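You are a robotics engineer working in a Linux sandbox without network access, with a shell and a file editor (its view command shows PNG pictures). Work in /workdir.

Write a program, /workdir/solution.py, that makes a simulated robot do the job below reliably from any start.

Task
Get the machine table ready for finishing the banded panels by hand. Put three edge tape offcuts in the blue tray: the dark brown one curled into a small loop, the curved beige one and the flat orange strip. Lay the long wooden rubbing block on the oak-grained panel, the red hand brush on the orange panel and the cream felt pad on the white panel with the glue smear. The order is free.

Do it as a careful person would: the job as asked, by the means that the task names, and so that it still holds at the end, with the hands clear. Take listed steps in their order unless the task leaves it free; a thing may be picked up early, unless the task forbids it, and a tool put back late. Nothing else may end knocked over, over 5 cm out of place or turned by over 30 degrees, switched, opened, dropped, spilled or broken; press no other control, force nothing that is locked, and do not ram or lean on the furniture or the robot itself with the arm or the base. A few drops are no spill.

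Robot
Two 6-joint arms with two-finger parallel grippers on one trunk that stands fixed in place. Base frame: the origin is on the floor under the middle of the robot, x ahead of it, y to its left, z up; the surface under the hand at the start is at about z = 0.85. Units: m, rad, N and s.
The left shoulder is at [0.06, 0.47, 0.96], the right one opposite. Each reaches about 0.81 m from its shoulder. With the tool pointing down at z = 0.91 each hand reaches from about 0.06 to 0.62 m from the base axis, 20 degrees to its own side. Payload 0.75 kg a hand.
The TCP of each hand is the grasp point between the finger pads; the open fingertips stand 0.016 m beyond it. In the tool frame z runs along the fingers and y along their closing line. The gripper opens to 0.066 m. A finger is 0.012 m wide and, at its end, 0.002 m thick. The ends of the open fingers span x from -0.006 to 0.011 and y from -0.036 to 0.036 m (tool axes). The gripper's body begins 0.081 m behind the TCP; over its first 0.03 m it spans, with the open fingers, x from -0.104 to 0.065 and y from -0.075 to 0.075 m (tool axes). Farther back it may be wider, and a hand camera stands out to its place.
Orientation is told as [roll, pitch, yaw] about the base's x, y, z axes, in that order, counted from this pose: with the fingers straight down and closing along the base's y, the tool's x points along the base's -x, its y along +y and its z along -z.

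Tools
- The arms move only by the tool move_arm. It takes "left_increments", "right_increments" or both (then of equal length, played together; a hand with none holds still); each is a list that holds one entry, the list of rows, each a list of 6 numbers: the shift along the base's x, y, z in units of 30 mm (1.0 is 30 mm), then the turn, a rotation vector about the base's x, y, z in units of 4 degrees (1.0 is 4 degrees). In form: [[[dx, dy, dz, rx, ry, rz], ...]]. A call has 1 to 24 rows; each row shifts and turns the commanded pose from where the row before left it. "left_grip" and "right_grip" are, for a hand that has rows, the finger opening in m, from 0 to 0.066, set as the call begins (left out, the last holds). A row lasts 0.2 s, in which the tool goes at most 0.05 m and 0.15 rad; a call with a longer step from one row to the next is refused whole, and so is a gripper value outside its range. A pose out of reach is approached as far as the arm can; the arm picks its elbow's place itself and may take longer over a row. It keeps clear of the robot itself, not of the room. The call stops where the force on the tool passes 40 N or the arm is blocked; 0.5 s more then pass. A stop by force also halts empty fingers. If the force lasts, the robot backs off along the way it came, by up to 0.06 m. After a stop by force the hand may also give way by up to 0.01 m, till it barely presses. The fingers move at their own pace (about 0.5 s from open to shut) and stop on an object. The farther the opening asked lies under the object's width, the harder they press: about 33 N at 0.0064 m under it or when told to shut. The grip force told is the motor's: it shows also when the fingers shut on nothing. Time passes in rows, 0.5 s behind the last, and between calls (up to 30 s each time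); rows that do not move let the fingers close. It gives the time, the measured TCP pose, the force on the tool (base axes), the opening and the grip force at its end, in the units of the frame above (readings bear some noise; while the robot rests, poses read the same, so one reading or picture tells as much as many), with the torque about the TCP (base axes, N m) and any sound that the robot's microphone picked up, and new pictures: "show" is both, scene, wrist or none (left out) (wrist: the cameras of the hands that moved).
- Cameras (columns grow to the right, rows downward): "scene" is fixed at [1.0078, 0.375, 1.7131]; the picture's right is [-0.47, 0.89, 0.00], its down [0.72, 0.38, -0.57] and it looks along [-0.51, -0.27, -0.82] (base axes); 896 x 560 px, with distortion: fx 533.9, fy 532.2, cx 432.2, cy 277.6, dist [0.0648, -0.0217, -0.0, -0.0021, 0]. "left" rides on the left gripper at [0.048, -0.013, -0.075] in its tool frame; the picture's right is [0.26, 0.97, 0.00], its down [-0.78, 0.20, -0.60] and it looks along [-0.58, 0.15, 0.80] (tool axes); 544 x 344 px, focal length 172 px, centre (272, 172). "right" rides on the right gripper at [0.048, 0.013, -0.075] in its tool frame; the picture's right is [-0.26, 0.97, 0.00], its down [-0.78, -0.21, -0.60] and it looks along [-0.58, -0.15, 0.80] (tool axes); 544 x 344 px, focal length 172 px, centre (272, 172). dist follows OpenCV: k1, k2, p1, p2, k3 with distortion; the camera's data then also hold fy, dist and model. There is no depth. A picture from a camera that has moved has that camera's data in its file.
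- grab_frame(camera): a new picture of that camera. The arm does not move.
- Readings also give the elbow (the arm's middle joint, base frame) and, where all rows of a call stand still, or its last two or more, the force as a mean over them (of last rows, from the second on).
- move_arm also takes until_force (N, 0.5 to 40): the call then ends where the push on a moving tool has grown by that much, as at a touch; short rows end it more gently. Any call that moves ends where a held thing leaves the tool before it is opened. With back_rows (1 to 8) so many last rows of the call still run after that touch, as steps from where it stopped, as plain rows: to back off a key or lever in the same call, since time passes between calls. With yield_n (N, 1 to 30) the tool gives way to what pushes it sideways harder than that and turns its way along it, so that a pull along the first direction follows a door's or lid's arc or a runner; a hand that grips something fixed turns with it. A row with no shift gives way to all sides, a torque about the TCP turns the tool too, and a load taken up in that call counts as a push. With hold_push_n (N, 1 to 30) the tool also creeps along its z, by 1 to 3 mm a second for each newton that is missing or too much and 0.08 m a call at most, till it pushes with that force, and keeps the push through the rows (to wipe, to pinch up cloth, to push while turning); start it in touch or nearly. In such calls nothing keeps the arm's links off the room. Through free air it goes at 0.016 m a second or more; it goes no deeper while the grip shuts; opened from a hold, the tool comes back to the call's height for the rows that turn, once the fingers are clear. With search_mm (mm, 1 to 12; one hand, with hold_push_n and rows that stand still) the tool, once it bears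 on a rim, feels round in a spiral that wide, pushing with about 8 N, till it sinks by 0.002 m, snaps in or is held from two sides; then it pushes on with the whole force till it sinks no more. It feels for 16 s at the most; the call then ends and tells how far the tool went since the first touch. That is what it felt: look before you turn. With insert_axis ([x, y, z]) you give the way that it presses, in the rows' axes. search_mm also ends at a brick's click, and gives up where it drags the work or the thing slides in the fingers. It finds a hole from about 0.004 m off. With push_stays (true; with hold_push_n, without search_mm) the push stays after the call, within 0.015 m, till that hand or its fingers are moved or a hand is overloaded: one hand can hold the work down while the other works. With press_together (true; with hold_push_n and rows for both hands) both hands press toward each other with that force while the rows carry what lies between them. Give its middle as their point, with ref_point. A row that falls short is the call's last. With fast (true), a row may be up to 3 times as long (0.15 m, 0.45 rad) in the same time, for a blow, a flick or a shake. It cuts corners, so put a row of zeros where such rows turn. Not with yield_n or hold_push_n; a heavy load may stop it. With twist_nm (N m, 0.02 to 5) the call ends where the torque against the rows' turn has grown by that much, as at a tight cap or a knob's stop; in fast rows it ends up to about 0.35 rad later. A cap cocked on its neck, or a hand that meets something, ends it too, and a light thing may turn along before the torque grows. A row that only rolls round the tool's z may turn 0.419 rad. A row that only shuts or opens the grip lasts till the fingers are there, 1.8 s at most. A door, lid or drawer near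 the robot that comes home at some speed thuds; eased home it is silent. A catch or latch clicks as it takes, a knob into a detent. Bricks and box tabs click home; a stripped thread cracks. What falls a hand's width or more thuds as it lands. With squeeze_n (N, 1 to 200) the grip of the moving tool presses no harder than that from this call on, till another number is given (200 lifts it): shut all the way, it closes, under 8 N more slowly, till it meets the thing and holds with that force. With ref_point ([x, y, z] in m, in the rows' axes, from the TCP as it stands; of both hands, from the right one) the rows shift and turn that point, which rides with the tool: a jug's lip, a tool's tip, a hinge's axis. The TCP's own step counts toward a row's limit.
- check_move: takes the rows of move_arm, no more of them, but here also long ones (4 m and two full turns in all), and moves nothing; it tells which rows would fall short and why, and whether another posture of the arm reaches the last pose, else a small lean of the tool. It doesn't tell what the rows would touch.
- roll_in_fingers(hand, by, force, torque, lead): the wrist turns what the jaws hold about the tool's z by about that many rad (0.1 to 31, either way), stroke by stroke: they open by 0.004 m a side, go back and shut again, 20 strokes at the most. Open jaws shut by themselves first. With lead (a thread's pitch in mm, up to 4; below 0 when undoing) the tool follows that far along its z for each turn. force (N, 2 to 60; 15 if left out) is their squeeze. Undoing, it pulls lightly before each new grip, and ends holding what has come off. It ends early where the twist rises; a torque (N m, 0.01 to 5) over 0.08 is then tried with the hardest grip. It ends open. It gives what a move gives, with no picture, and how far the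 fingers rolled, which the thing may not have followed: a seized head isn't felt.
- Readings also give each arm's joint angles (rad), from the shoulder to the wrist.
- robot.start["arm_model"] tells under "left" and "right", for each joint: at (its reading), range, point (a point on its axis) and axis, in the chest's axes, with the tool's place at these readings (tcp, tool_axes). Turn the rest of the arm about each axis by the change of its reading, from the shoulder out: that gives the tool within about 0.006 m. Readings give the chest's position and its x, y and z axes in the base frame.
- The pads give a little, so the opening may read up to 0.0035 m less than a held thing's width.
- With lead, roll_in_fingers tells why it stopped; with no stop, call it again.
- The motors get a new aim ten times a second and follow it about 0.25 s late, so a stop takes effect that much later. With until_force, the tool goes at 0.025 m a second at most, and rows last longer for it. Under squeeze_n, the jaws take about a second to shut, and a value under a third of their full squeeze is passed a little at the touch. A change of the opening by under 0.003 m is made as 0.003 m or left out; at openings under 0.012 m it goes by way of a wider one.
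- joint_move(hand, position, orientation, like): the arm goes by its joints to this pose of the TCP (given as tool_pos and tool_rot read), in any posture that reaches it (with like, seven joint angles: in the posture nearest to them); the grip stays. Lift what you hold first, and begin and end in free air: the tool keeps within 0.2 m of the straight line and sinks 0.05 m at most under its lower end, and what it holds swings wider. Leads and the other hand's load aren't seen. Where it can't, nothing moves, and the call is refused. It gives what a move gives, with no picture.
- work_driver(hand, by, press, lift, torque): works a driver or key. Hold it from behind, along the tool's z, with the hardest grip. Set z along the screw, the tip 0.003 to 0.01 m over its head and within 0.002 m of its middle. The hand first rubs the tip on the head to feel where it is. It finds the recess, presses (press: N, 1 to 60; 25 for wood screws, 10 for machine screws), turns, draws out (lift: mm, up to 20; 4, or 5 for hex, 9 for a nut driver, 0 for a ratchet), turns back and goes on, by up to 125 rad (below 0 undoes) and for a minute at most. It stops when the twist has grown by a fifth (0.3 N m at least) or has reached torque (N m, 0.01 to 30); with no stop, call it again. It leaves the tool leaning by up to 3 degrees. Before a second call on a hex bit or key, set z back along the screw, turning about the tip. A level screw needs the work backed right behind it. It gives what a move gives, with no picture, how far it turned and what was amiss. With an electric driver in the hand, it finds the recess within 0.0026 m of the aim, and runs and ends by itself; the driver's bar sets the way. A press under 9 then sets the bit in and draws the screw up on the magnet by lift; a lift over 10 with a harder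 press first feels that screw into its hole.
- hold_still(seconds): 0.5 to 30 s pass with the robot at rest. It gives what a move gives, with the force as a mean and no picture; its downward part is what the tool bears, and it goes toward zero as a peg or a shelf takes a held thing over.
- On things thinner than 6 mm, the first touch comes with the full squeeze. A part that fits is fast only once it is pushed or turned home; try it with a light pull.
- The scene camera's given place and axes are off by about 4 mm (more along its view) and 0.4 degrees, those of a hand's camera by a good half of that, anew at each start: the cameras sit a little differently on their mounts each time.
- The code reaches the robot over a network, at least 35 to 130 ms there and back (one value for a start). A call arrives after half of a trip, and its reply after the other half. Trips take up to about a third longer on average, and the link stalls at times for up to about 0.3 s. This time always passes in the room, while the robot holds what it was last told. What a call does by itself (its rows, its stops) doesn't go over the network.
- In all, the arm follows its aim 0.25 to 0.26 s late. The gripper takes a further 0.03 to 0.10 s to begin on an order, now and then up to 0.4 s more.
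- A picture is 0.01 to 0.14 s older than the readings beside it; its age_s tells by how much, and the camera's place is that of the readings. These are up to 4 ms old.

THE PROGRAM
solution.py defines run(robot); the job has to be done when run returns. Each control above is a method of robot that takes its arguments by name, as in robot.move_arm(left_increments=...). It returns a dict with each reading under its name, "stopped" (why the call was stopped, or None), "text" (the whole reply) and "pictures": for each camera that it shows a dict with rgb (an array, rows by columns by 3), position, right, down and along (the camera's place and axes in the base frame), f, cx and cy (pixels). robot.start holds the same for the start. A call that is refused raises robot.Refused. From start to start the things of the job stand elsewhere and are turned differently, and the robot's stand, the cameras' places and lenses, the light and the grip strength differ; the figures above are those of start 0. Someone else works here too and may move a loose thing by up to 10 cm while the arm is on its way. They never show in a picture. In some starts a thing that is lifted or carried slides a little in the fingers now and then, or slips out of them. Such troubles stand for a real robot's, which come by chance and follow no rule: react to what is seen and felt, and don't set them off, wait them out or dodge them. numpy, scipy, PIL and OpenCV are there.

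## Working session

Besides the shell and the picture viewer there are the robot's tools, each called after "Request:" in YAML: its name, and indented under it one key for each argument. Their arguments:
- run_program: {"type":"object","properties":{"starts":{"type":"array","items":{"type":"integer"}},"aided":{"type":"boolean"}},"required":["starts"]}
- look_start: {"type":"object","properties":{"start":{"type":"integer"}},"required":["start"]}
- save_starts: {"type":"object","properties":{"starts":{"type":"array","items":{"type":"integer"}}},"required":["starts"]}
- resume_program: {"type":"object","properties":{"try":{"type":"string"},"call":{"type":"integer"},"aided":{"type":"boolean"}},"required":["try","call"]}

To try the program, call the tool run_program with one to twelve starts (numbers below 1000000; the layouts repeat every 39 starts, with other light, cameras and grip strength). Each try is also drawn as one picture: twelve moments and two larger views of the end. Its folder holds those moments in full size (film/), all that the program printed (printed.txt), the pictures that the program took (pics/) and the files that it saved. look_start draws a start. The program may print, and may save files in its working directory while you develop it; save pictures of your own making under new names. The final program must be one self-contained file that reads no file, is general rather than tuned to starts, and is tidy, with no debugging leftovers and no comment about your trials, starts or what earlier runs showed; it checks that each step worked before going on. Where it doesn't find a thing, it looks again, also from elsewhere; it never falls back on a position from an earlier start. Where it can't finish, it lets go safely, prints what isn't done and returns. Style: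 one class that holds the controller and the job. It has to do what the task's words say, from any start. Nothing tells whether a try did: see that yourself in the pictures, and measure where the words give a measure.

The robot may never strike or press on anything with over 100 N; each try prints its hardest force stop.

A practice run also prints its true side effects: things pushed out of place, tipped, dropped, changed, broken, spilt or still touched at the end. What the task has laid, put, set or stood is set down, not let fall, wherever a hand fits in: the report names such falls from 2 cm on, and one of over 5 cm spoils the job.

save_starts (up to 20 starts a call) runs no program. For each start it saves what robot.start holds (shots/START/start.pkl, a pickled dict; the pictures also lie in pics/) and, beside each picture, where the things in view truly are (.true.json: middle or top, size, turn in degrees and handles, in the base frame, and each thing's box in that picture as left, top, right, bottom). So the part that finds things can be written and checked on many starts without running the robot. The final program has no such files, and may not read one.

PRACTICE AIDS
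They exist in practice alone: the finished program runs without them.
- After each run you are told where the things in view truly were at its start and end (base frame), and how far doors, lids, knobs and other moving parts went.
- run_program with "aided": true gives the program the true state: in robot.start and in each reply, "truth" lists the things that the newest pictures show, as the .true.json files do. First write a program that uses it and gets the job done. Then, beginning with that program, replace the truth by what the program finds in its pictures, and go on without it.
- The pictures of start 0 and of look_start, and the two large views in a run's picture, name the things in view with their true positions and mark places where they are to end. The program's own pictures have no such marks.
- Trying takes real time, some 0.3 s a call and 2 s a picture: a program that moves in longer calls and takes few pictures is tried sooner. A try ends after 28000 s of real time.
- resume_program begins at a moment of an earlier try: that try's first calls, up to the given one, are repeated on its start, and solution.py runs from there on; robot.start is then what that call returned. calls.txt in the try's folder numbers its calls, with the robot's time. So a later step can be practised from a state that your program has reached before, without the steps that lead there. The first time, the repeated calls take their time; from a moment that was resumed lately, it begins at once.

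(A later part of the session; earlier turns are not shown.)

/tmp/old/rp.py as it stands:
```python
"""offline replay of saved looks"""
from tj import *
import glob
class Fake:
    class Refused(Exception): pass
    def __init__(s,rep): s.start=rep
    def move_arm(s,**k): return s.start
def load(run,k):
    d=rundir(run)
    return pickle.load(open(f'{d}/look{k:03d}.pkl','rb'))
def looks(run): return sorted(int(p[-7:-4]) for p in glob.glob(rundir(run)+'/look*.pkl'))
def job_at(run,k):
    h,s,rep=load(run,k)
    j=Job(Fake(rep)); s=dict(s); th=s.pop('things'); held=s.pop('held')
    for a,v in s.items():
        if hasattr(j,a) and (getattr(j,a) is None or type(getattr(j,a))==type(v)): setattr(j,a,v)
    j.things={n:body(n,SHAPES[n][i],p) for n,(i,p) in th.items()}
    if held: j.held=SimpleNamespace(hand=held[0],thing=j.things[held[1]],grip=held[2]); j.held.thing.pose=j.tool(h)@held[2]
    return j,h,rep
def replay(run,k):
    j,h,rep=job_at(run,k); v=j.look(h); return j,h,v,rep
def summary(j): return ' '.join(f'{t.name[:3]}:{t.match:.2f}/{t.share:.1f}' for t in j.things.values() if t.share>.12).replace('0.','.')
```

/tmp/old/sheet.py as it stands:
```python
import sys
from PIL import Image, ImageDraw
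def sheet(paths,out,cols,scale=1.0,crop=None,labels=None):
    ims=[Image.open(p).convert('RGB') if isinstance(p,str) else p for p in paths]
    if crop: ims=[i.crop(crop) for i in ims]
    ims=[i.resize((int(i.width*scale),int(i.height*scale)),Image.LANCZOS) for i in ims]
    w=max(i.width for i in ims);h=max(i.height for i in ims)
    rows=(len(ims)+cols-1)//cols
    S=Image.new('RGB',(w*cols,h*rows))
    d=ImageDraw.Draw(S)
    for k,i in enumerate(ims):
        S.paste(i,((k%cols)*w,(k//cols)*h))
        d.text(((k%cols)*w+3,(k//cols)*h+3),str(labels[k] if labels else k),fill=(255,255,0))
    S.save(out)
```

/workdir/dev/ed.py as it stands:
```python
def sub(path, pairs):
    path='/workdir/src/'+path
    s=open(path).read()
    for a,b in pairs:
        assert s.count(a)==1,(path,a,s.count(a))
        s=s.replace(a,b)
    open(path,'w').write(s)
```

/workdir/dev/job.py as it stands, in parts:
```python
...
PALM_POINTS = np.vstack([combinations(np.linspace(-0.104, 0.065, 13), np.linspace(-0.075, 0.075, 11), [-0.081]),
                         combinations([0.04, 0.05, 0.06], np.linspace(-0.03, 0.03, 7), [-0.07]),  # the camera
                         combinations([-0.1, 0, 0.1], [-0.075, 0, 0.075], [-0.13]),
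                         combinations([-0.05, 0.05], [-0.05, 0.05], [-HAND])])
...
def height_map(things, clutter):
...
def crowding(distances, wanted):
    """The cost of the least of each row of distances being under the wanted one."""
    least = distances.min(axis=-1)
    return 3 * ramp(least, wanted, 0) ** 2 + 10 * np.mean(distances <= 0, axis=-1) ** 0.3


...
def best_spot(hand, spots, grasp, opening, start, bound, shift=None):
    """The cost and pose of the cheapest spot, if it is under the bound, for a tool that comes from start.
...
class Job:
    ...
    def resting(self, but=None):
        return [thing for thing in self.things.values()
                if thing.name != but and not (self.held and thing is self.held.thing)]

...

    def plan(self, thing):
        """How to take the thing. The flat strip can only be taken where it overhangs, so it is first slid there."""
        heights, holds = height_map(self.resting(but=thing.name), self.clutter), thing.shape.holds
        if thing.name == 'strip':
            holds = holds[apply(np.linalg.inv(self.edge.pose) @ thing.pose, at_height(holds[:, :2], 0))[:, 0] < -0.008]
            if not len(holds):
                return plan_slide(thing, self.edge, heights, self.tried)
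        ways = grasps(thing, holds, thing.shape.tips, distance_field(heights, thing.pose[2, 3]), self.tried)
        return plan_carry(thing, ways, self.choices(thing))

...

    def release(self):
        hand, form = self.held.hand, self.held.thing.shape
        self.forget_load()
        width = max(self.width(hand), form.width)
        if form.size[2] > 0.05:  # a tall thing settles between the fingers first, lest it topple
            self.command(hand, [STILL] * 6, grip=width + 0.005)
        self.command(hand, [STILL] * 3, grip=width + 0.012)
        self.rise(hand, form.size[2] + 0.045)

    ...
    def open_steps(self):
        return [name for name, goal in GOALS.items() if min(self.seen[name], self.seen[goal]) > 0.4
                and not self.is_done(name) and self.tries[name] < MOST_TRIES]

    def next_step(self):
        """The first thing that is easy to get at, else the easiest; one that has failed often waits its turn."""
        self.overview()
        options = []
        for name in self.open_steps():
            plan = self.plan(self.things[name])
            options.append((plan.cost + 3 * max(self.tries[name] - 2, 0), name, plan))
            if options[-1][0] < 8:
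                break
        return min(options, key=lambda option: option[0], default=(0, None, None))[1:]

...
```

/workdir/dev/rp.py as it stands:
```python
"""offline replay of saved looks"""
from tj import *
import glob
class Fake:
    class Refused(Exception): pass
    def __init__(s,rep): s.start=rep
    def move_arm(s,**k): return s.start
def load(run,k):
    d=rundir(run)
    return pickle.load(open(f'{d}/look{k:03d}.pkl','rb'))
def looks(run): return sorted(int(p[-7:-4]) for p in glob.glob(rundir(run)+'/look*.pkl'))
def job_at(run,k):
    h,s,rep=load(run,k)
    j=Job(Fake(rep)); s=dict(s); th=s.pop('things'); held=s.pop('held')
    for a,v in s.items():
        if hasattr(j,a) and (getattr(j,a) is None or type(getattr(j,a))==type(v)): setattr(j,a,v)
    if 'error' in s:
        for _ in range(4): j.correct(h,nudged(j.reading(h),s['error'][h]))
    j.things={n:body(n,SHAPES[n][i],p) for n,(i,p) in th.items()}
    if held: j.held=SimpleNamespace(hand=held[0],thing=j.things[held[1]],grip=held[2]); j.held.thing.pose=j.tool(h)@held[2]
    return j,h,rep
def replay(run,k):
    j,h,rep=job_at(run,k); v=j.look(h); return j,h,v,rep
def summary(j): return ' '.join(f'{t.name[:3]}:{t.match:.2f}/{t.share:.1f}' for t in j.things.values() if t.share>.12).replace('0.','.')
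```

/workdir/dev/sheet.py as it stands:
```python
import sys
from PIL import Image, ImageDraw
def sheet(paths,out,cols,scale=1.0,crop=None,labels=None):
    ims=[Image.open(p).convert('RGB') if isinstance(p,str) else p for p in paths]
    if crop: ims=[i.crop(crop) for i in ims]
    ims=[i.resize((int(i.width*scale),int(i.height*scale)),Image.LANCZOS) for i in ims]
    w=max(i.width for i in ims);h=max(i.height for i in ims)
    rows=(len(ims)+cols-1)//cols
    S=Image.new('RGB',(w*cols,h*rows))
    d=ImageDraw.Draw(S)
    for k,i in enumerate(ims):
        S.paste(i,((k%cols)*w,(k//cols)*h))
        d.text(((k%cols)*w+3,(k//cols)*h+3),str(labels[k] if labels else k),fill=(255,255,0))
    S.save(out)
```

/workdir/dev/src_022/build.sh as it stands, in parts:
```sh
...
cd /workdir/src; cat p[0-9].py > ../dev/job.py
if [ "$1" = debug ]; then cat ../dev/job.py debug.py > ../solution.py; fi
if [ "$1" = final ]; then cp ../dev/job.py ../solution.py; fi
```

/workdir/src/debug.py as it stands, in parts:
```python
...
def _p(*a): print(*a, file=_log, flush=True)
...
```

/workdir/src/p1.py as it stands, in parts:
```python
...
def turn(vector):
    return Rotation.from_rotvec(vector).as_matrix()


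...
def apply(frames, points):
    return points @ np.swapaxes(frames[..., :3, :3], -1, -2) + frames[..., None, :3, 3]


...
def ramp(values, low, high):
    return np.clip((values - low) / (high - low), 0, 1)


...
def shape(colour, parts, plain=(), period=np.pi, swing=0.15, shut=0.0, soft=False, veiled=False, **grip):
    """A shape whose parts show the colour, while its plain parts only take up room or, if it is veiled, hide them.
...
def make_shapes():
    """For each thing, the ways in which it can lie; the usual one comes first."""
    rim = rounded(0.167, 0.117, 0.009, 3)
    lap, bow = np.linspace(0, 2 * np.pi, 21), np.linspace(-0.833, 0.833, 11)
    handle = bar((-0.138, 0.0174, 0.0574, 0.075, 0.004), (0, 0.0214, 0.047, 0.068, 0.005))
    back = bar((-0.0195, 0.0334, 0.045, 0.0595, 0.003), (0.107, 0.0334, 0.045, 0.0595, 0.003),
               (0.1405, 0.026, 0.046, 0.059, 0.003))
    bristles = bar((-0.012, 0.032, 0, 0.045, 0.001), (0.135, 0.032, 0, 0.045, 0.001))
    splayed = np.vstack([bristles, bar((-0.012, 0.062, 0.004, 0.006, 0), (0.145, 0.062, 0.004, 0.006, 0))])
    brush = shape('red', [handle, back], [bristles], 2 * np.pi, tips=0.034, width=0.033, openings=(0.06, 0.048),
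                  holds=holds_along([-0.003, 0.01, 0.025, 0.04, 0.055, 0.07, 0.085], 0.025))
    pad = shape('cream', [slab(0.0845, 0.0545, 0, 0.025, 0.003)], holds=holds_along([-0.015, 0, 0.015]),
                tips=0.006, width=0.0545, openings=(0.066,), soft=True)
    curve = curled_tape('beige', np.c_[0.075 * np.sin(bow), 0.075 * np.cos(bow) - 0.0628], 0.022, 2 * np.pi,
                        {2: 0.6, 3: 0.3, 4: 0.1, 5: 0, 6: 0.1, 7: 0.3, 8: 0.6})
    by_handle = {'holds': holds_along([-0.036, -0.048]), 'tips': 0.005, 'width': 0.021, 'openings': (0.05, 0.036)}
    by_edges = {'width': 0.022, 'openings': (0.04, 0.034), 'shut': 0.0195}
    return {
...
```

```bash
cd /workdir; cat src/p3.py; cat dev/x5.py; cat dev/ed.py; ls runs | tail -15
```

```text
# ---------------------------------------------------------------- the arms

SHOULDERS = {'left': np.array([0.06, 0.47, 0.96]), 'right': np.array([0.06, -0.47, 0.96])}
UPPER_ARM, FOREARM, HAND = 0.3059, 0.2999, 0.1997
LONGEST_SPAN = 0.576  # shoulder to wrist; a straighter arm reads wild forces
STICTION = np.array([0.003, 0.014, 0.007, 0.0025, 0.004, 0.002])  # rad that each joint trails its aim
FLAWS = np.array([0.014, 0.005, 0.006, 0.045, 0.027, 0.035, 0.005, 0.005, 0.002])  # the joints' offsets, then the arm's
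DRIFT = np.repeat([0.0015, 0.003, 0.002], 3)  # how far these may change from one look to the next
SIGHT = np.repeat([0.0005, 0.002], 3)  # how finely a look tells the tool's place and turn
DOWN = np.diag([-1.0, 1.0, -1.0])
FINGERTIP = np.array([0.0033, 0.0, 0.016])


def joints_for(hand, frames, longest=UPPER_ARM + FOREARM - 0.0005):
    """Waist, shoulder, elbow, forearm roll, wrist bend and wrist roll, and the span from shoulder to wrist.

    Beyond the longest span, the joints are those for the nearest pose of the same height and orientation.
    """
    along, closing = frames[..., :3, 2], frames[..., :3, 1]
    x, y, z = np.moveaxis(frames[..., :3, 3] - HAND * along - SHOULDERS[hand], -1, 0)
    waist, radius = np.arctan2(y, x), np.hypot(x, y)
    span = np.hypot(radius, z)
    usable = np.clip(span, 0.05, longest)
    radius = np.sqrt(np.maximum(usable ** 2 - z ** 2, 0))
    lean = np.arctan2(radius, z) - np.arccos((UPPER_ARM ** 2 + usable ** 2 - FOREARM ** 2) / (2 * UPPER_ARM * usable))
    bend = np.arccos((usable ** 2 - UPPER_ARM ** 2 - FOREARM ** 2) / (2 * UPPER_ARM * FOREARM))
    level = np.sin(lean + bend)
    forearm = np.stack([level * np.cos(waist), level * np.sin(waist), np.cos(lean + bend)], axis=-1)
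    elbow_axis = np.stack([-np.sin(waist), np.cos(waist), 0 * waist], axis=-1)
    wrist_axis = unit(np.cross(forearm, along))

    def angle(start, end, axis):
        return np.arctan2(np.sum(np.cross(start, end) * axis, axis=-1), np.sum(start * end, axis=-1))

    return np.stack([waist, lean, bend, angle(elbow_axis, wrist_axis, forearm), angle(forearm, along, wrist_axis),
                     angle(wrist_axis, closing, along)], axis=-1), span


def frame_for(hand, joints):
    frame = pose(position=SHOULDERS[hand])
    for angle, axis, length in zip(joints, (2, 1, 1, 2, 1, 2), (0, UPPER_ARM, FOREARM, 0, HAND, 0)):
        frame = frame @ pose(turn(angle * np.eye(3)[axis])) @ pose(position=length * UP)
    return frame


def jacobian(hand, joints):
    """How the tool moves with each joint and with a shift of the whole arm."""
    frame = frame_for(hand, joints)
    steps = [between(frame, frame_for(hand, joints + 1e-5 * axis)) / 1e-5 for axis in np.eye(6)]
    return np.c_[np.transpose(steps), np.eye(6, 3)]


def posture_cost(hand, frames, spare=0.013):
    """How awkward the tool poses, and those a little above them, are for the arm; infinite if out of reach.

    Some reach is kept spare for the gap between the true pose and the read one.
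    """
    joints, span = joints_for(hand, raised(frames, 0.04))
    elbow, forearm, wrist, roll = np.moveaxis(joints, -1, 0)[2:]
    limits = np.array([ramp(span + spare, 0.53, 0.591), ramp(elbow, 2.3, 2.6), ramp(abs(forearm), 0.3, 1.5),
                       ramp(wrist, 2.0, 2.13), ramp(wrist, 0.5, 0.25), ramp(abs(roll), 2.3, 2.9)])
    return np.where(limits.max(axis=0) < 1, 1.5 * (np.sum(limits ** 2, axis=0) + limits[0] ** 2), np.inf)


def tool_pose(x, y, z, yaw, tilt=0.0):
    """The tool with its fingertips at that point, closing across yaw and leaning toward it by tilt."""
    return flat(x, y, yaw, z + 0.008) @ pose(turn([0, -tilt, 0]) @ DOWN) @ pose(position=0.008 * UP - FINGERTIP)


def finger_points(opening):
    """Points on both fingers, in the tool's axes."""
    tip, root = FINGERS[1].solids[0][:4], FINGERS[1].solids[1][4:]
    tip, root = (np.vstack([ring, (ring + np.roll(ring, 1, axis=0))[1::2] / 2]) for ring in (tip, root))
    knuckle = combinations([-0.021, 0.032], [0, 0.01, 0.02, 0.03], [-0.048, -0.06, -0.072])
    points = np.vstack([*np.linspace(tip, root, 8), knuckle]) + (0, opening / 2, 0)
    return np.vstack([points, points * (1, -1, 1)])


PALM_POINTS = np.vstack([combinations(np.linspace(-0.104, 0.065, 13), np.linspace(-0.075, 0.075, 11), [-0.081]),
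                         combinations([0.04, 0.05, 0.06], np.linspace(-0.03, 0.03, 7), [-0.07]),  # the camera
                         combinations([-0.1, 0, 0.1], [-0.075, 0, 0.075], [-0.13]),
                         combinations([-0.05, 0.05], [-0.05, 0.05], [-HAND])])


def hand_points(opening):
    return np.vstack([finger_points(opening), PALM_POINTS])


# ---------------------------------------------------------------- free space

CELL = 0.003
GRID = combinations(np.arange(0.05, 0.95, CELL), np.arange(-0.75, 0.75, CELL)).reshape(300, 500, 2)


def cells(points):
    index = np.round((points[..., :2] - GRID[0, 0]) / CELL).astype(int)
    return np.clip(index[..., 0], 0, GRID.shape[0] - 1), np.clip(index[..., 1], 0, GRID.shape[1] - 1)


def height_map(things, clutter):
    heights = clutter.copy()
    for thing in things:
        for solid in thing.shape.solids:
            corners = apply(thing.pose, solid)
            mask = np.zeros(heights.shape, np.uint8)
            cv2.fillConvexPoly(mask, cv2.convexHull(np.int32(cells(corners)[::-1]).T.copy()), 1)
            heights = np.maximum(heights, mask * np.float32(corners[:, 2].max()))
    return heights


def distance_field(heights, floor):
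    """A function that tells how far points are from whatever rises above the floor."""
    levels = np.arange(floor + 0.004, TABLE + 0.25, CELL)
    field = [np.full(heights.shape, 1.0, np.float32)]
    for level in levels:
        beside = cv2.distanceTransform(np.uint8(heights < level), cv2.DIST_L2, 5) * CELL - CELL / 2
        field.append(np.minimum(beside, field[-1] + CELL))
    field = np.array(field[1:])
    return lambda points: field[(np.clip((points[..., 2] - levels[0]) / CELL, 0, len(levels) - 1).astype(int),) + cells(points)]


def crowding(distances, wanted):
    """The cost of the least of each row of distances being under the wanted one."""
    least = distances.min(axis=-1)
    return 3 * ramp(least, wanted, 0) ** 2 + 10 * np.mean(distances <= 0, axis=-1) ** 0.3


def clutter_heights(views, things, edge):
    """How high dark or gaudy things that are no part of the job may stand, as far as no view rules it out."""
    columns = at_height(GRID[::4, ::4], TABLE)
    points = columns + np.arange(0.0, 0.18, 0.01)[:, None, None, None] * UP
    filled, seen = np.ones(points.shape[:-1], bool), np.zeros(columns.shape[:-1], bool)
    for view in views:
        red, yellow, light = np.moveaxis(view.tint, -1, 0)
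        odd = (light - 3 * np.maximum(red, 0) < -0.65) | (np.hypot(red, yellow) > 0.3)
        odd = np.uint8(odd & (cv2.dilate(silhouettes(view, things), np.ones((9, 9))) == 0))
        odd = cv2.morphologyEx(cv2.morphologyEx(odd, cv2.MORPH_OPEN, np.ones((3, 3))), cv2.MORPH_CLOSE, np.ones((25, 25)))
        pixels = project(view, points)
        shown = sample(view.clear, pixels) > 0.99
        filled &= ~shown | (sample(odd, pixels) > 0)
        seen |= shown[0]
    filled[1:] = np.logical_and.accumulate(filled[1:], axis=0)
    tops = 0.01 * filled[1:].sum(axis=0) * (filled[0] & seen & (apply(np.linalg.inv(edge), columns)[..., 0] > 0.03))
    tops = cv2.morphologyEx(np.float32(tops), cv2.MORPH_OPEN, np.ones((2, 2)))
    return TABLE + cv2.resize(cv2.dilate(tops, np.ones((3, 3))), GRID.shape[1::-1], interpolation=cv2.INTER_NEAREST)


def find_edge(view, guess, reach, length, spin):
    """The pose of the table's near edge, sought round a guess, and how clearly it shows.

    Its x points onto the table and its y runs along the edge.
    """
    red, yellow, light = np.moveaxis(view.tint, -1, 0)
    bare = ramp(np.hypot(red, yellow), 0.06, 0.03) * ramp(light, -0.7, -0.2)
    xs, ys = np.arange(-reach, reach, 0.001), np.linspace(-length, length, 141)
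    best = (-np.inf, guess)
    for yaw in np.arange(-spin, spin + 0.001, DEG / 4):
        pixels = project(view, apply(guess @ flat(0, 0, yaw), at_height(combinations(xs, ys), 0)))
        like, shown = (sample(image, pixels).reshape(len(xs), len(ys)) for image in (bare, view.clear))
        shown = (shown[8:] > 0.99) & (shown[:-8] > 0.99)
        rises = sum(like[4 + k:len(xs) - 4 + k] - like[4 - k:len(xs) - 4 - k] for k in range(1, 5)) / 4
        profile = (rises * shown).sum(axis=1) / np.maximum(shown.sum(axis=1), 40) * (1 + 2 * xs[4:-4])
        if profile.max() > best[0]:
            best = (profile.max(), guess @ flat(0, 0, yaw) @ flat(xs[4 + profile.argmax()], 0, 0))
    return best[1], best[0]


from rp import *
import sys
def show(run,k):
    j,h,v,rep=replay(run,k); held=j.held; thing=held.thing
    form,grasp=thing.shape,np.linalg.inv(held.grip); spots=j.choices(thing)[0]
    print(run,k,thing.name,'grasp tilt',np.arctan2(-grasp[2,0],-grasp[2,2])/DEG,grasp[:3,3])
    for pitch in np.array([0, 4, -4, 8, -8, 15, -15, 25, -25, 40, -40]) * DEG:
        pitched = pose(turn(pitch * grasp[:3, 1]))
        lowest = apply(pitched, np.vstack(form.solids))[:, 2].min()
        pitched = raised(pitched, -min(lowest, apply(pitched @ grasp, FINGERTIP[None])[0, 2]))
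        extra = 200 * apply(pitched, form.foot)[:, 2].max(); e2=5 * crowding(apply(pitched @ grasp, PALM_POINTS)[:, 2], 0.012)
        cost, frame = best_spot(h, spots, pitched @ grasp, form.openings[-1], j.tool(h), 99, j.flaws[h][6:])
        if frame is not None:
            t=frame@pitched@grasp; i=np.argmin(abs(spots.poses-frame).sum((1,2)))
            print(round(pitch/DEG),f'extra {extra:.1f} {e2:.1f} cost {cost:.1f} spot {spots.costs[i]:.1f} posture {posture_cost(h,t,0):.1f} crowd {1.5*crowding(spots.distance(apply(t,hand_points(form.openings[-1]))),.012):.1f}',frame[:3,3],round(yaw_of(frame)/DEG),'centre z',round((frame@pitched)[2,3],4))
for a in sys.argv[1:]:
    r,k=a.split('/'); show(r,int(k))
def sub(path, pairs):
    path='/workdir/src/'+path
    s=open(path).read()
    for a,b in pairs:
        assert s.count(a)==1,(path,a,s.count(a))
        s=s.replace(a,b)
    open(path,'w').write(s)
022_start130
022_start132
023_start119
024_start119
024_start133
024_start134
024_start135
024_start136
024_start137
024_start138
024_start139
024_start140
024_start141
024_start142
024_start143
```

```bash
cd /workdir/dev; export OMP_NUM_THREADS=1 OPENBLAS_NUM_THREADS=1; grep -n "PLAN\|LAY\|RECOVER" ../runs/024_start134/log.txt; tail -32 ../runs/024_start134/log.txt | cut -c1-220
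```

```text
6:PLAN brush c9 cost 4.0 (2.3) left at [71.9 -0.0] tilt 35 open 0.06 
14:LAY brush c 20
29:PLAN block c35 cost 3.9 (1.5) right at [-46.9 0.0] tilt 35 open 0.058 
37:LAY block c 47
48:PLAN pad c59 cost 0.8 (0.4) right at [1.9 0.0] tilt 10 open 0.066 
56:LAY pad c 70
65:PLAN strip c81 cost 9.3 (6.3) right at [17.1 0.0] tilt 15 open 0.04 [('[454.7 -249.1]', 0), ('[282.0 -205.0]', 0)]
66:PLAN curve c81 cost 2.8 (1.1) right at [41.1 0.2] tilt -20 open 0.022 
74:LAY curve c 95
83:PLAN strip c108 cost 9.1 (6.1) right at [17.1 0.0] tilt 15 open 0.04 [('[453.8 -245.4]', 0), ('[282.0 -190.0]', 0)]
84:PLAN loop c108 cost 5.4 (1.6) left at [16.3 23.0] tilt 40 open 0.022 
92:LAY loop c 124
105:PLAN strip c138 cost 9.5 (6.4) right at [17.1 0.0] tilt 15 open 0.04 [('[454.6 -248.9]', 0), ('[282.0 -205.0]', 0)]
123:PLAN strip c161 cost 11.0 (0.3) right at [-20.6 0.0] tilt -25 open 0.04 
133:LAY strip c 173
      load true tilt 1 z [0.85, 0.851] | mine tilt 2 z 0.849 0.852
      overhang -7.7
  #43 c156 r t276 z0.868 err[1.7 0.8 0.6][-2.6 -1.3 4.1] d0.0/0.0 w0.0216 oak:.96/.2 str:.99/.7
      load true tilt 0 z [0.847, 0.851] | mine tilt 2 z 0.849 0.852
      overhang 22.0
  #44 c160 r t281 z0.914 err[1.1 1.4 -0.2][-2.1 -0.9 3.7] d1.8/0.8 oak:1.00/.3 whi:.94/.3 blo:.93/.6 str:.99/.9
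    find loop near  False 
  #45 c161 scene edge 0.2690 0.0 tra:.99/1.0 ora:.82/.9 oak:.99/.9 whi:1.00/1.0 bru:.98/1.0 blo:.96/1.0 pad:.78/1.0 str:.92/1.0 loo:.33/.8 cur:.87/1.0
PLAN strip c161 cost 11.0 (0.3) right at [-20.6 0.0] tilt -25 open 0.04 
  #46 c164 r t288 z0.973 err[-0.9 -0.2 -2.3][-0.5 -0.6 3.5] d1.4/0.3 str:.95/1.0
    settle x2 miss[-0.6 -0.3 -1.2][-0.0 0.0 0.1] F[-9.5, -10.1, 1.2]
  #47 c167 r t292 z0.877 err[-2.1 -0.6 -3.3][-0.4 -0.2 3.9] d1.6/0.2 str:1.00/1.0
    settle x1 miss[-0.3 -0.5 0.9][0.1 -0.2 0.3] F[2.4, 1.5, 5.7]
    closed 0.0214 15.8
  #48 c171 r t297 z0.886 err[-2.0 -0.6 -3.3][-0.4 -0.2 3.9] d0.0/0.0 dgrip[-2.7 0.5 1.0][0.0 -17.4 0.1] w0.0214 str:.94/.4
      load true tilt 18 z [0.861, 0.879] | mine tilt 18 z 0.860 0.882
  #49 c173 r t300 z0.916 err[-1.9 -0.7 -3.4][-0.4 -0.3 3.8] d0.0/0.0 w0.0214 str:1.00/.4
      load true tilt 19 z [0.891, 0.909] | mine tilt 18 z 0.890 0.912
LAY strip c 173
  #50 c176 r t306 z0.959 err[-5.3 4.2 -1.1][-1.6 -1.3 3.4] d4.9/0.2 w0.0214 tra:1.00/.5 oak:.99/.2 str:.99/.4 loo:.77/.9 cur:.45/.3
      load true tilt 26 z [0.925, 0.949] | mine tilt 25 z 0.927 0.957
    settle x2 miss[-1.2 -0.6 0.1][0.0 0.2 0.2] F[-16.8, -13.1, -1.4]
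  #51 c179 r t310 z0.917 err[-6.1 4.6 -0.9][-1.6 -1.1 3.2] d0.5/0.4 dgrip[-0.9 0.5 -0.9][0.6 -8.1 1.5] w0.0214 tra:.92/.4 str:1.00/.4 loo:.75/1.0 cur:.65/.4
      load true tilt 26 z [0.882, 0.907] | mine tilt 33 z 0.878 0.917
    settle x1 miss[-0.3 0.5 -0.6][0.1 -0.1 -0.4] F[-17.5, -13.9, -1.2]
  #52 c184 r t316 z0.945 err[-5.8 4.9 -0.8][-1.8 -1.1 3.0] d1.6/0.2 tra:.99/.5 oak:.97/.1 str:.79/.9 loo:.73/1.0 cur:.77/1.0
SURVEY
    find loop near  False 
  #53 c188 scene edge 0.2690 0.0 tra:1.00/1.0 ora:.82/.9 oak:.99/.9 whi:1.00/1.0 bru:.97/1.0 blo:.96/1.0 pad:.76/1.0 str:.88/1.0 loo:.45/.8 cur:.93/1.0
  #54 c189 l t326 z1.071 err[-4.1 4.6 -2.2][-0.3 2.4 0.8] d2.6/0.4 ora:.97/1.0 oak:1.00/.4 bru:.99/1.0<8> blo:.96/.4
  #55 c190 r t327 z1.078 err[2.6 0.6 0.2][-2.5 -0.5 2.7] d7.4/0.7 tra:.93/.3 ora:.95/.4 oak:.96/.8 whi:.96/.8<10> bru:.97/.4<8> blo:.93/1.0 pad:.83/.8
real time 533 cpu 52
```

```bash
cd /workdir/dev; grep -n -B14 -A6 "RECOVER" ../runs/024_start143/log.txt | cut -c1-220; cat w4.py
```

```text
102-LAY curve c 145
103-  #42 c148 l t251 z0.951 err[-3.9 5.5 1.2][-1.1 2.0 3.1] d2.2/0.3 w0.003 tra:.98/.4 ora:.99/.3 str:1.00/.8 cur:.95/.5
104-      load true tilt 3 z [0.93, 0.957] | mine tilt 0 z 0.929 0.951
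105-    settle x2 miss[0.3 1.0 -0.9][-0.0 -0.2 0.2] F[-12.4, 13.2, -0.5]
106-  #43 c151 l t254 z0.895 err[-3.3 5.5 1.3][-1.0 1.9 3.5] d0.3/0.0 w0.003 tra:.96/.2 str:1.00/.7 cur:.92/.5
107-      load true tilt 3 z [0.874, 0.901] | mine tilt 0 z 0.873 0.895
108-    settle x1 miss[0.4 -0.3 0.1][0.0 0.1 -0.1] F[2.2, -0.7, 5.8]
109-  #44 c156 l t260 z0.946 err[-3.4 5.8 1.5][-1.3 2.1 3.2] d0.4/0.2 tra:.97/.4 ora:1.00/.2 str:1.00/.9 cur:.93/.7
110-  #45 c157 scene edge 0.2220 0.0 tra:.89/1.0 ora:.92/1.0 oak:.95/1.0 whi:1.00/1.0 bru:.96/1.0 blo:.95/1.0 pad:.95/1.0 str:1.00/1.0 loo:.99/1.0 cur:.77/1.0
111-PLAN loop c157 cost 0.8 (0.3) left at [4.0 24.7] tilt -5 open 0.022 
112-  #46 c161 l t272 z0.976 err[-6.7 4.1 1.6][-1.4 2.3 3.5] d2.3/0.2 tra:.93/.2 loo:.90/.8
113-    settle x2 miss[-0.8 -0.7 -0.2][-0.2 -0.2 -0.4] F[-6.6, 10.6, 1.2]
114-    find loop near  False 
115-  #47 c164 l t276 z0.900 err[-7.0 3.5 1.1][-1.2 2.2 4.1] d1.9/0.1 loo:.00/.7<74>
116:RECOVER c 164 None the loop is not where it was seen
117-SURVEY
118-    find loop near  True [30.0 70.0 0.0][0.0 0.0 2.3] 0.99
119-  #48 c170 scene edge 0.2220 0.0 tra:1.00/1.0 ora:.92/1.0 oak:.96/1.0 whi:1.00/1.0 bru:.97/1.0 blo:.95/1.0 pad:.93/1.0 str:1.00/1.0 loo:.99/1.0 cur:.89/1.0
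120-  #49 c171 l t289 z1.077 err[-5.1 1.9 2.3][-3.3 1.1 2.1] d1.9/0.2 tra:.98/.7 ora:.99/.9 oak:1.00/.3 bru:.97/1.0 blo:.98/.3 str:.95/.6 loo:.99/.6 cur:.59/.7
121-  #50 c172 r t290 z1.071 err[2.5 -0.7 -3.8][-0.6 0.4 0.8] d7.9/0.4 tra:.98/.5 ora:.97/.4 oak:.99/.7 whi:.96/1.0 blo:.87/1.0 pad:.95/1.0 str:.80/.6 loo:.86/.4 cur:.00/.4
122-  #51 c173 scene edge 0.2220 0.0 tra:1.00/1.0 ora:.92/1.0 oak:.97/1.0 whi:1.00/1.0 bru:.97/1.0 blo:.96/1.0 pad:.92/1.0 str:.99/1.0 loo:.98/1.0 cur:.87/1.0
from rp import *
from sheet import sheet
import sys
ims=[];L=[]
for a in sys.argv[1:]:
    run,k=a.split('/'); j,h,rep=job_at(run,int(k)); v=j.look(h); print(a,summary(j))
    ims.append(draw(v,list(j.things.values()))); L.append(a)
sheet(ims,'/workdir/view/a.png',3,labels=L)
```

```bash
cd /workdir/dev; export OMP_NUM_THREADS=1 OPENBLAS_NUM_THREADS=1; python x5.py 24:134/49; python w4.py 24:134/39 24:134/40 24:134/41 24:134/47 24:134/50 24:134/51; sed -n 105,122p ../runs/024_start134/log.txt | cut -c1-200
```

```text
24:134 49 strip grasp tilt -7.628944709302398 [-0.0243  0.0005  0.0086]
0 extra 1.4 0.0 cost 13.3 spot 1.0 posture 2.3 crowd 9.3 [ 0.4739 -0.0879  0.863 ] -90 centre z 0.8699
4 extra 1.4 0.0 cost 11.7 spot 6.9 posture 2.5 crowd 1.5 [ 0.4916 -0.0855  0.858 ] -105 centre z 0.8628
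-4 extra 2.3 0.0 cost 13.5 spot 7.6 posture 3.0 crowd 2.7 [ 0.4983 -0.0912  0.863 ] 8 centre z 0.8719
8 extra 1.9 0.0 cost 10.4 spot 7.2 posture 1.7 crowd 0.8 [ 0.4916 -0.0855  0.863 ] -105 centre z 0.8679
-8 extra 3.2 0.0 cost 11.6 spot 6.8 posture 2.8 crowd 1.8 [ 0.5034 -0.0839  0.858 ] 0 centre z 0.8689
15 extra 3.6 0.0 cost 8.9 spot 7.2 posture 0.5 crowd 0.1 [ 0.4916 -0.0855  0.863 ] -172 centre z 0.8721
-15 extra 4.7 0.0 cost 9.7 spot 6.1 posture 2.2 crowd 0.6 [ 0.4957 -0.0717  0.858 ] 98 centre z 0.8723
25 extra 5.9 0.0 cost 4.3 spot 3.0 posture 0.0 crowd 0.6 [ 0.4798 -0.0871  0.868 ] -97 centre z 0.8828
-25 extra 6.7 0.0 cost 8.8 spot 6.4 posture 1.1 crowd 0.6 [ 0.4957 -0.0717  0.863 ] 98 centre z 0.8817
40 extra 9.0 0.0 cost 2.5 spot 1.5 posture 0.4 crowd 0.1 [ 0.4713 -0.0683  0.868 ] -90 centre z 0.8905
-40 extra 9.4 0.0 cost 9.8 spot 7.5 posture 0.2 crowd 1.2 [ 0.4948 -0.0652  0.863 ] 98 centre z 0.8873
24:134/39 tra:.92/.3 oak:.99/.3 whi:.98/.2 blo:.93/.7 pad:.83/.6 str:1.00/.8 loo:.80/1.0 cur:.71/.6
24:134/40 oak:.98/.1 blo:.91/.7 str:1.00/1.0 cur:.75/.4
24:134/41 oak:.96/.2 str:1.00/.7
24:134/47 str:1.00/1.0
24:134/50 tra:1.00/.5 oak:.99/.2 str:.99/.4 loo:.77/.9 cur:.45/.3
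24:134/51 tra:.92/.4 str:1.00/.4 loo:.75/1.0 cur:.65/.4
PLAN strip c138 cost 9.5 (6.4) right at [17.1 0.0] tilt 15 open 0.04 [('[454.6 -248.9]', 0), ('[282.0 -205.0]', 0)]
  #39 c144 r t256 z0.974 err[-4.8 4.9 0.2][-1.5 -0.8 2.7] d0.9/0.1 tra:.92/.3 oak:.99/.3 whi:.98/.2 blo:.93/.7 pad:.83/.6 str:1.00/.8 loo:.80/1.0 cur:.71/.6
    settle x2 miss[-0.3 -1.1 -1.0][-0.0 -0.0 -0.0] F[-17.6, -13.6, 0.6]
  #40 c147 r t260 z0.882 err[-5.0 2.9 -0.5][-1.4 -0.7 3.2] d2.5/0.2 oak:.98/.1 blo:.91/.7 str:1.00/1.0 cur:.75/.4
    settle x1 miss[0.2 0.9 1.0][0.2 -0.1 -0.0] F[4.2, 0.6, 7.1]
    closed 0.0216 9.1
  #41 c152 r t269 z0.865 err[0.2 1.1 -2.1][-3.0 -0.3 3.9] d4.9/1.7 w0.0216 oak:.96/.2 str:1.00/.7
      load true tilt 0 z [0.85, 0.851] | mine tilt 2 z 0.847 0.850
      overhang -160.3
  #42 c154 r t274 z0.868 err[1.2 0.8 0.4][-2.7 -1.1 4.1] d0.9/0.0 w0.0216 oak:.96/.2 str:.98/.7
      load true tilt 1 z [0.85, 0.851] | mine tilt 2 z 0.849 0.852
      overhang -7.7
  #43 c156 r t276 z0.868 err[1.7 0.8 0.6][-2.6 -1.3 4.1] d0.0/0.0 w0.0216 oak:.96/.2 str:.99/.7
      load true tilt 0 z [0.847, 0.851] | mine tilt 2 z 0.849 0.852
      overhang 22.0
  #44 c160 r t281 z0.914 err[1.1 1.4 -0.2][-2.1 -0.9 3.7] d1.8/0.8 oak:1.00/.3 whi:.94/.3 blo:.93/.6 str:.99/.9
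    find loop near  False 
  #45 c161 scene edge 0.2690 0.0 tra:.99/1.0 ora:.82/.9 oak:.99/.9 whi:1.00/1.0 bru:.98/1.0 blo:.96/1.0 pad:.78/1.0 str:.92/1.0 loo:.33/.8 cur:.87/1.0
```

View /workdir/view/a.png

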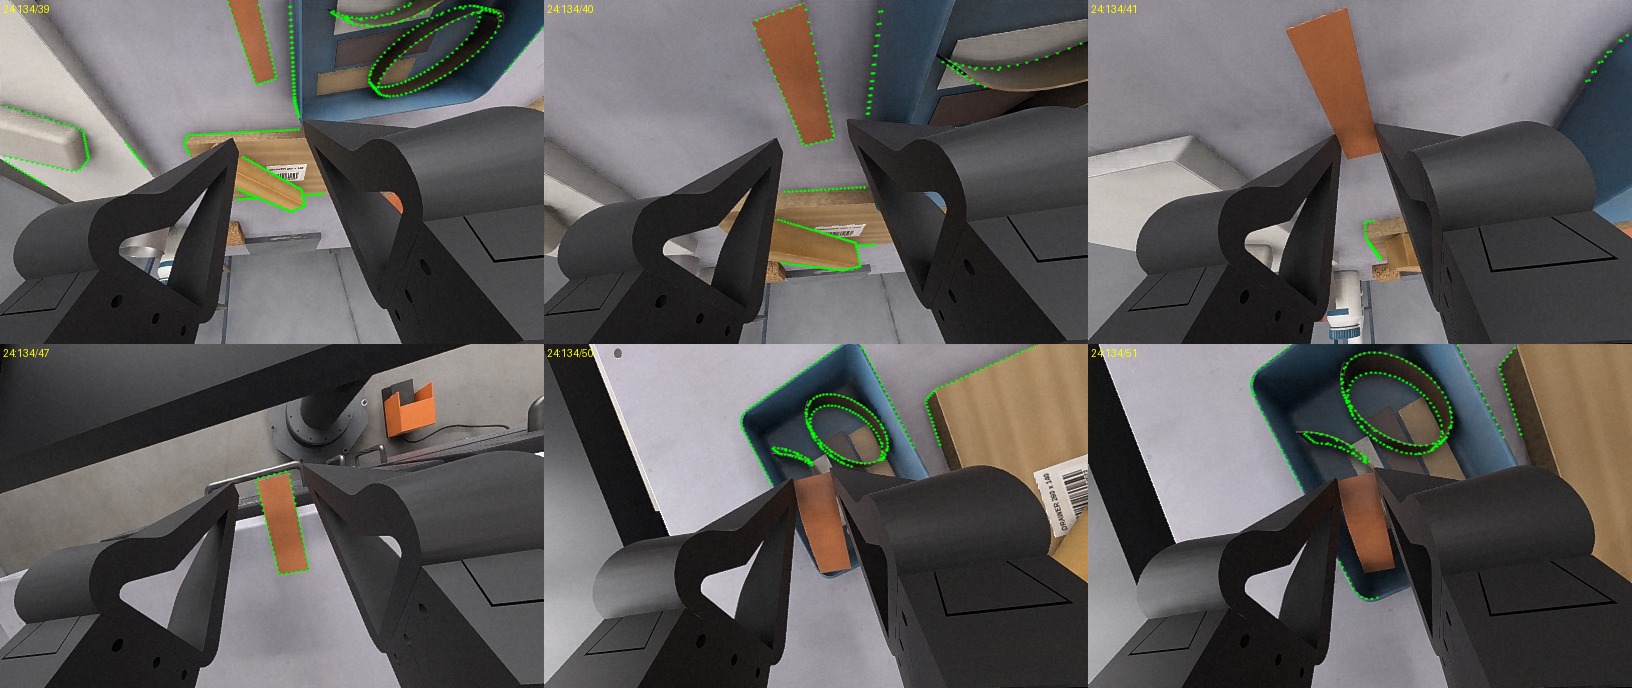

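```bash
cd /workdir/dev; export OMP_NUM_THREADS=1 OPENBLAS_NUM_THREADS=1; cp -r ../src src_024
python - <<'E'
from ed import sub
sub('p1.py',[("2 * np.pi, tips=0.034, width=0.033","2 * np.pi, tips=0.039, width=0.033")])
sub('p4.py',[("""            extra = 200 * apply(pitched, form.foot)[:, 2].max()
            extra += 5 * crowding(apply(pitched @ grasp, PALM_POINTS)[:, 2], 0.012)
            cost, frame = best_spot(held.hand, spots, pitched @ grasp, form.openings[-1], tool, best.cost - extra, shift)
            if cost + extra < best.cost:
                best = SimpleNamespace(cost=cost + extra, base=spots.base, floor=frame[2, 3],
""","""            gaps, priced = apply(pitched, form.foot)[:, 2], copy(spots)
            falls = spots.poses[:, 2, 3] - spots.poses[:, 2, 3].min() + gaps.mean()
            priced.costs = spots.costs + 200 * gaps.max() + 8 * ramp(falls, 0.013, 0.025)
            priced.costs += 5 * crowding(apply(pitched @ grasp, PALM_POINTS)[:, 2], 0.012)
            cost, frame = best_spot(held.hand, priced, pitched @ grasp, form.openings[-1], tool, best.cost, shift)
            if cost < best.cost:
                best = SimpleNamespace(cost=cost, base=spots.base, floor=frame[2, 3],
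""")])
sub('p5.py',[("""    def plan(self, thing):
        \"\"\"How to take the thing. The flat strip can only be taken where it overhangs, so it is first slid there.\"\"\"
        heights, holds = height_map(self.resting(but=thing.name), self.clutter), thing.shape.holds
""","""    def plan(self, thing, ignored=()):
        \"\"\"How to take the thing. The flat strip can only be taken where it overhangs, so it is first slid there.\"\"\"
        others = [other for other in self.resting(but=thing.name) if other.name not in ignored]
        heights, holds = height_map(others, self.clutter), thing.shape.holds
"""),
("""        \"\"\"The first thing that is easy to get at, else the easiest; one that has failed often waits its turn.\"\"\"
""","""        \"\"\"The first thing that gains little by waiting for the others, else the easiest; one that often failed waits.\"\"\"
"""),
("""            options.append((plan.cost + 3 * max(self.tries[name] - 2, 0), name, plan))
            if options[-1][0] < 8:
                break
""","""            cost = plan.cost + 3 * max(self.tries[name] - 2, 0)
            if cost < 8 or cost < self.plan(self.things[name], ignored=self.open_steps()).cost + 1:
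                return name, plan
            options.append((cost, name, plan))
""")])
sub('debug.py',[("""    def plan(self, thing):
        p = super().plan(thing)
""","""    def plan(self, thing, ignored=()):
        p = super().plan(thing, ignored)
        if ignored: _p(f'  alone {p.cost:.1f}'); return p
"""),("""    def release(self):
        h = self.held.hand; n = self.held.thing.name
        super().release()
""","")])
E
sh ../src/build.sh debug; awk 'length>120{print FILENAME": "FNR": "length}' ../src/p[0-9].py; cat rp.py; python -m pyflakes job.py 2>&1 | head
```

```text
../src/p1.py: 222: 125
../src/p2.py: 127: 124
../src/p2.py: 224: 122
../src/p3.py: 119: 128
../src/p3.py: 137: 122
../src/p4.py: 10: 126
../src/p4.py: 102: 122
../src/p5.py: 5: 123
../src/p5.py: 146: 121
../src/p5.py: 160: 121
../src/p5.py: 237: 122
../src/p5.py: 468: 121
"""offline replay of saved looks"""
from tj import *
import glob
class Fake:
    class Refused(Exception): pass
    def __init__(s,rep): s.start=rep
    def move_arm(s,**k): return s.start
def load(run,k):
    d=rundir(run)
    return pickle.load(open(f'{d}/look{k:03d}.pkl','rb'))
def looks(run): return sorted(int(p[-7:-4]) for p in glob.glob(rundir(run)+'/look*.pkl'))
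def job_at(run,k):
    h,s,rep=load(run,k)
    j=Job(Fake(rep)); s=dict(s); th=s.pop('things'); held=s.pop('held')
    for a,v in s.items():
        if hasattr(j,a) and (getattr(j,a) is None or type(getattr(j,a))==type(v)): setattr(j,a,v)
    if 'error' in s:
        for _ in range(4): j.correct(h,nudged(j.reading(h),s['error'][h]))
    j.things={n:body(n,SHAPES[n][i],p) for n,(i,p) in th.items()}
    if held: j.held=SimpleNamespace(hand=held[0],thing=j.things[held[1]],grip=held[2]); j.held.thing.pose=j.tool(h)@held[2]
    return j,h,rep
def replay(run,k):
    j,h,rep=job_at(run,k); v=j.look(h); return j,h,v,rep
def summary(j): return ' '.join(f'{t.name[:3]}:{t.match:.2f}/{t.share:.1f}' for t in j.things.values() if t.share>.12).replace('0.','.')
python3.13: No module named pyflakes
```

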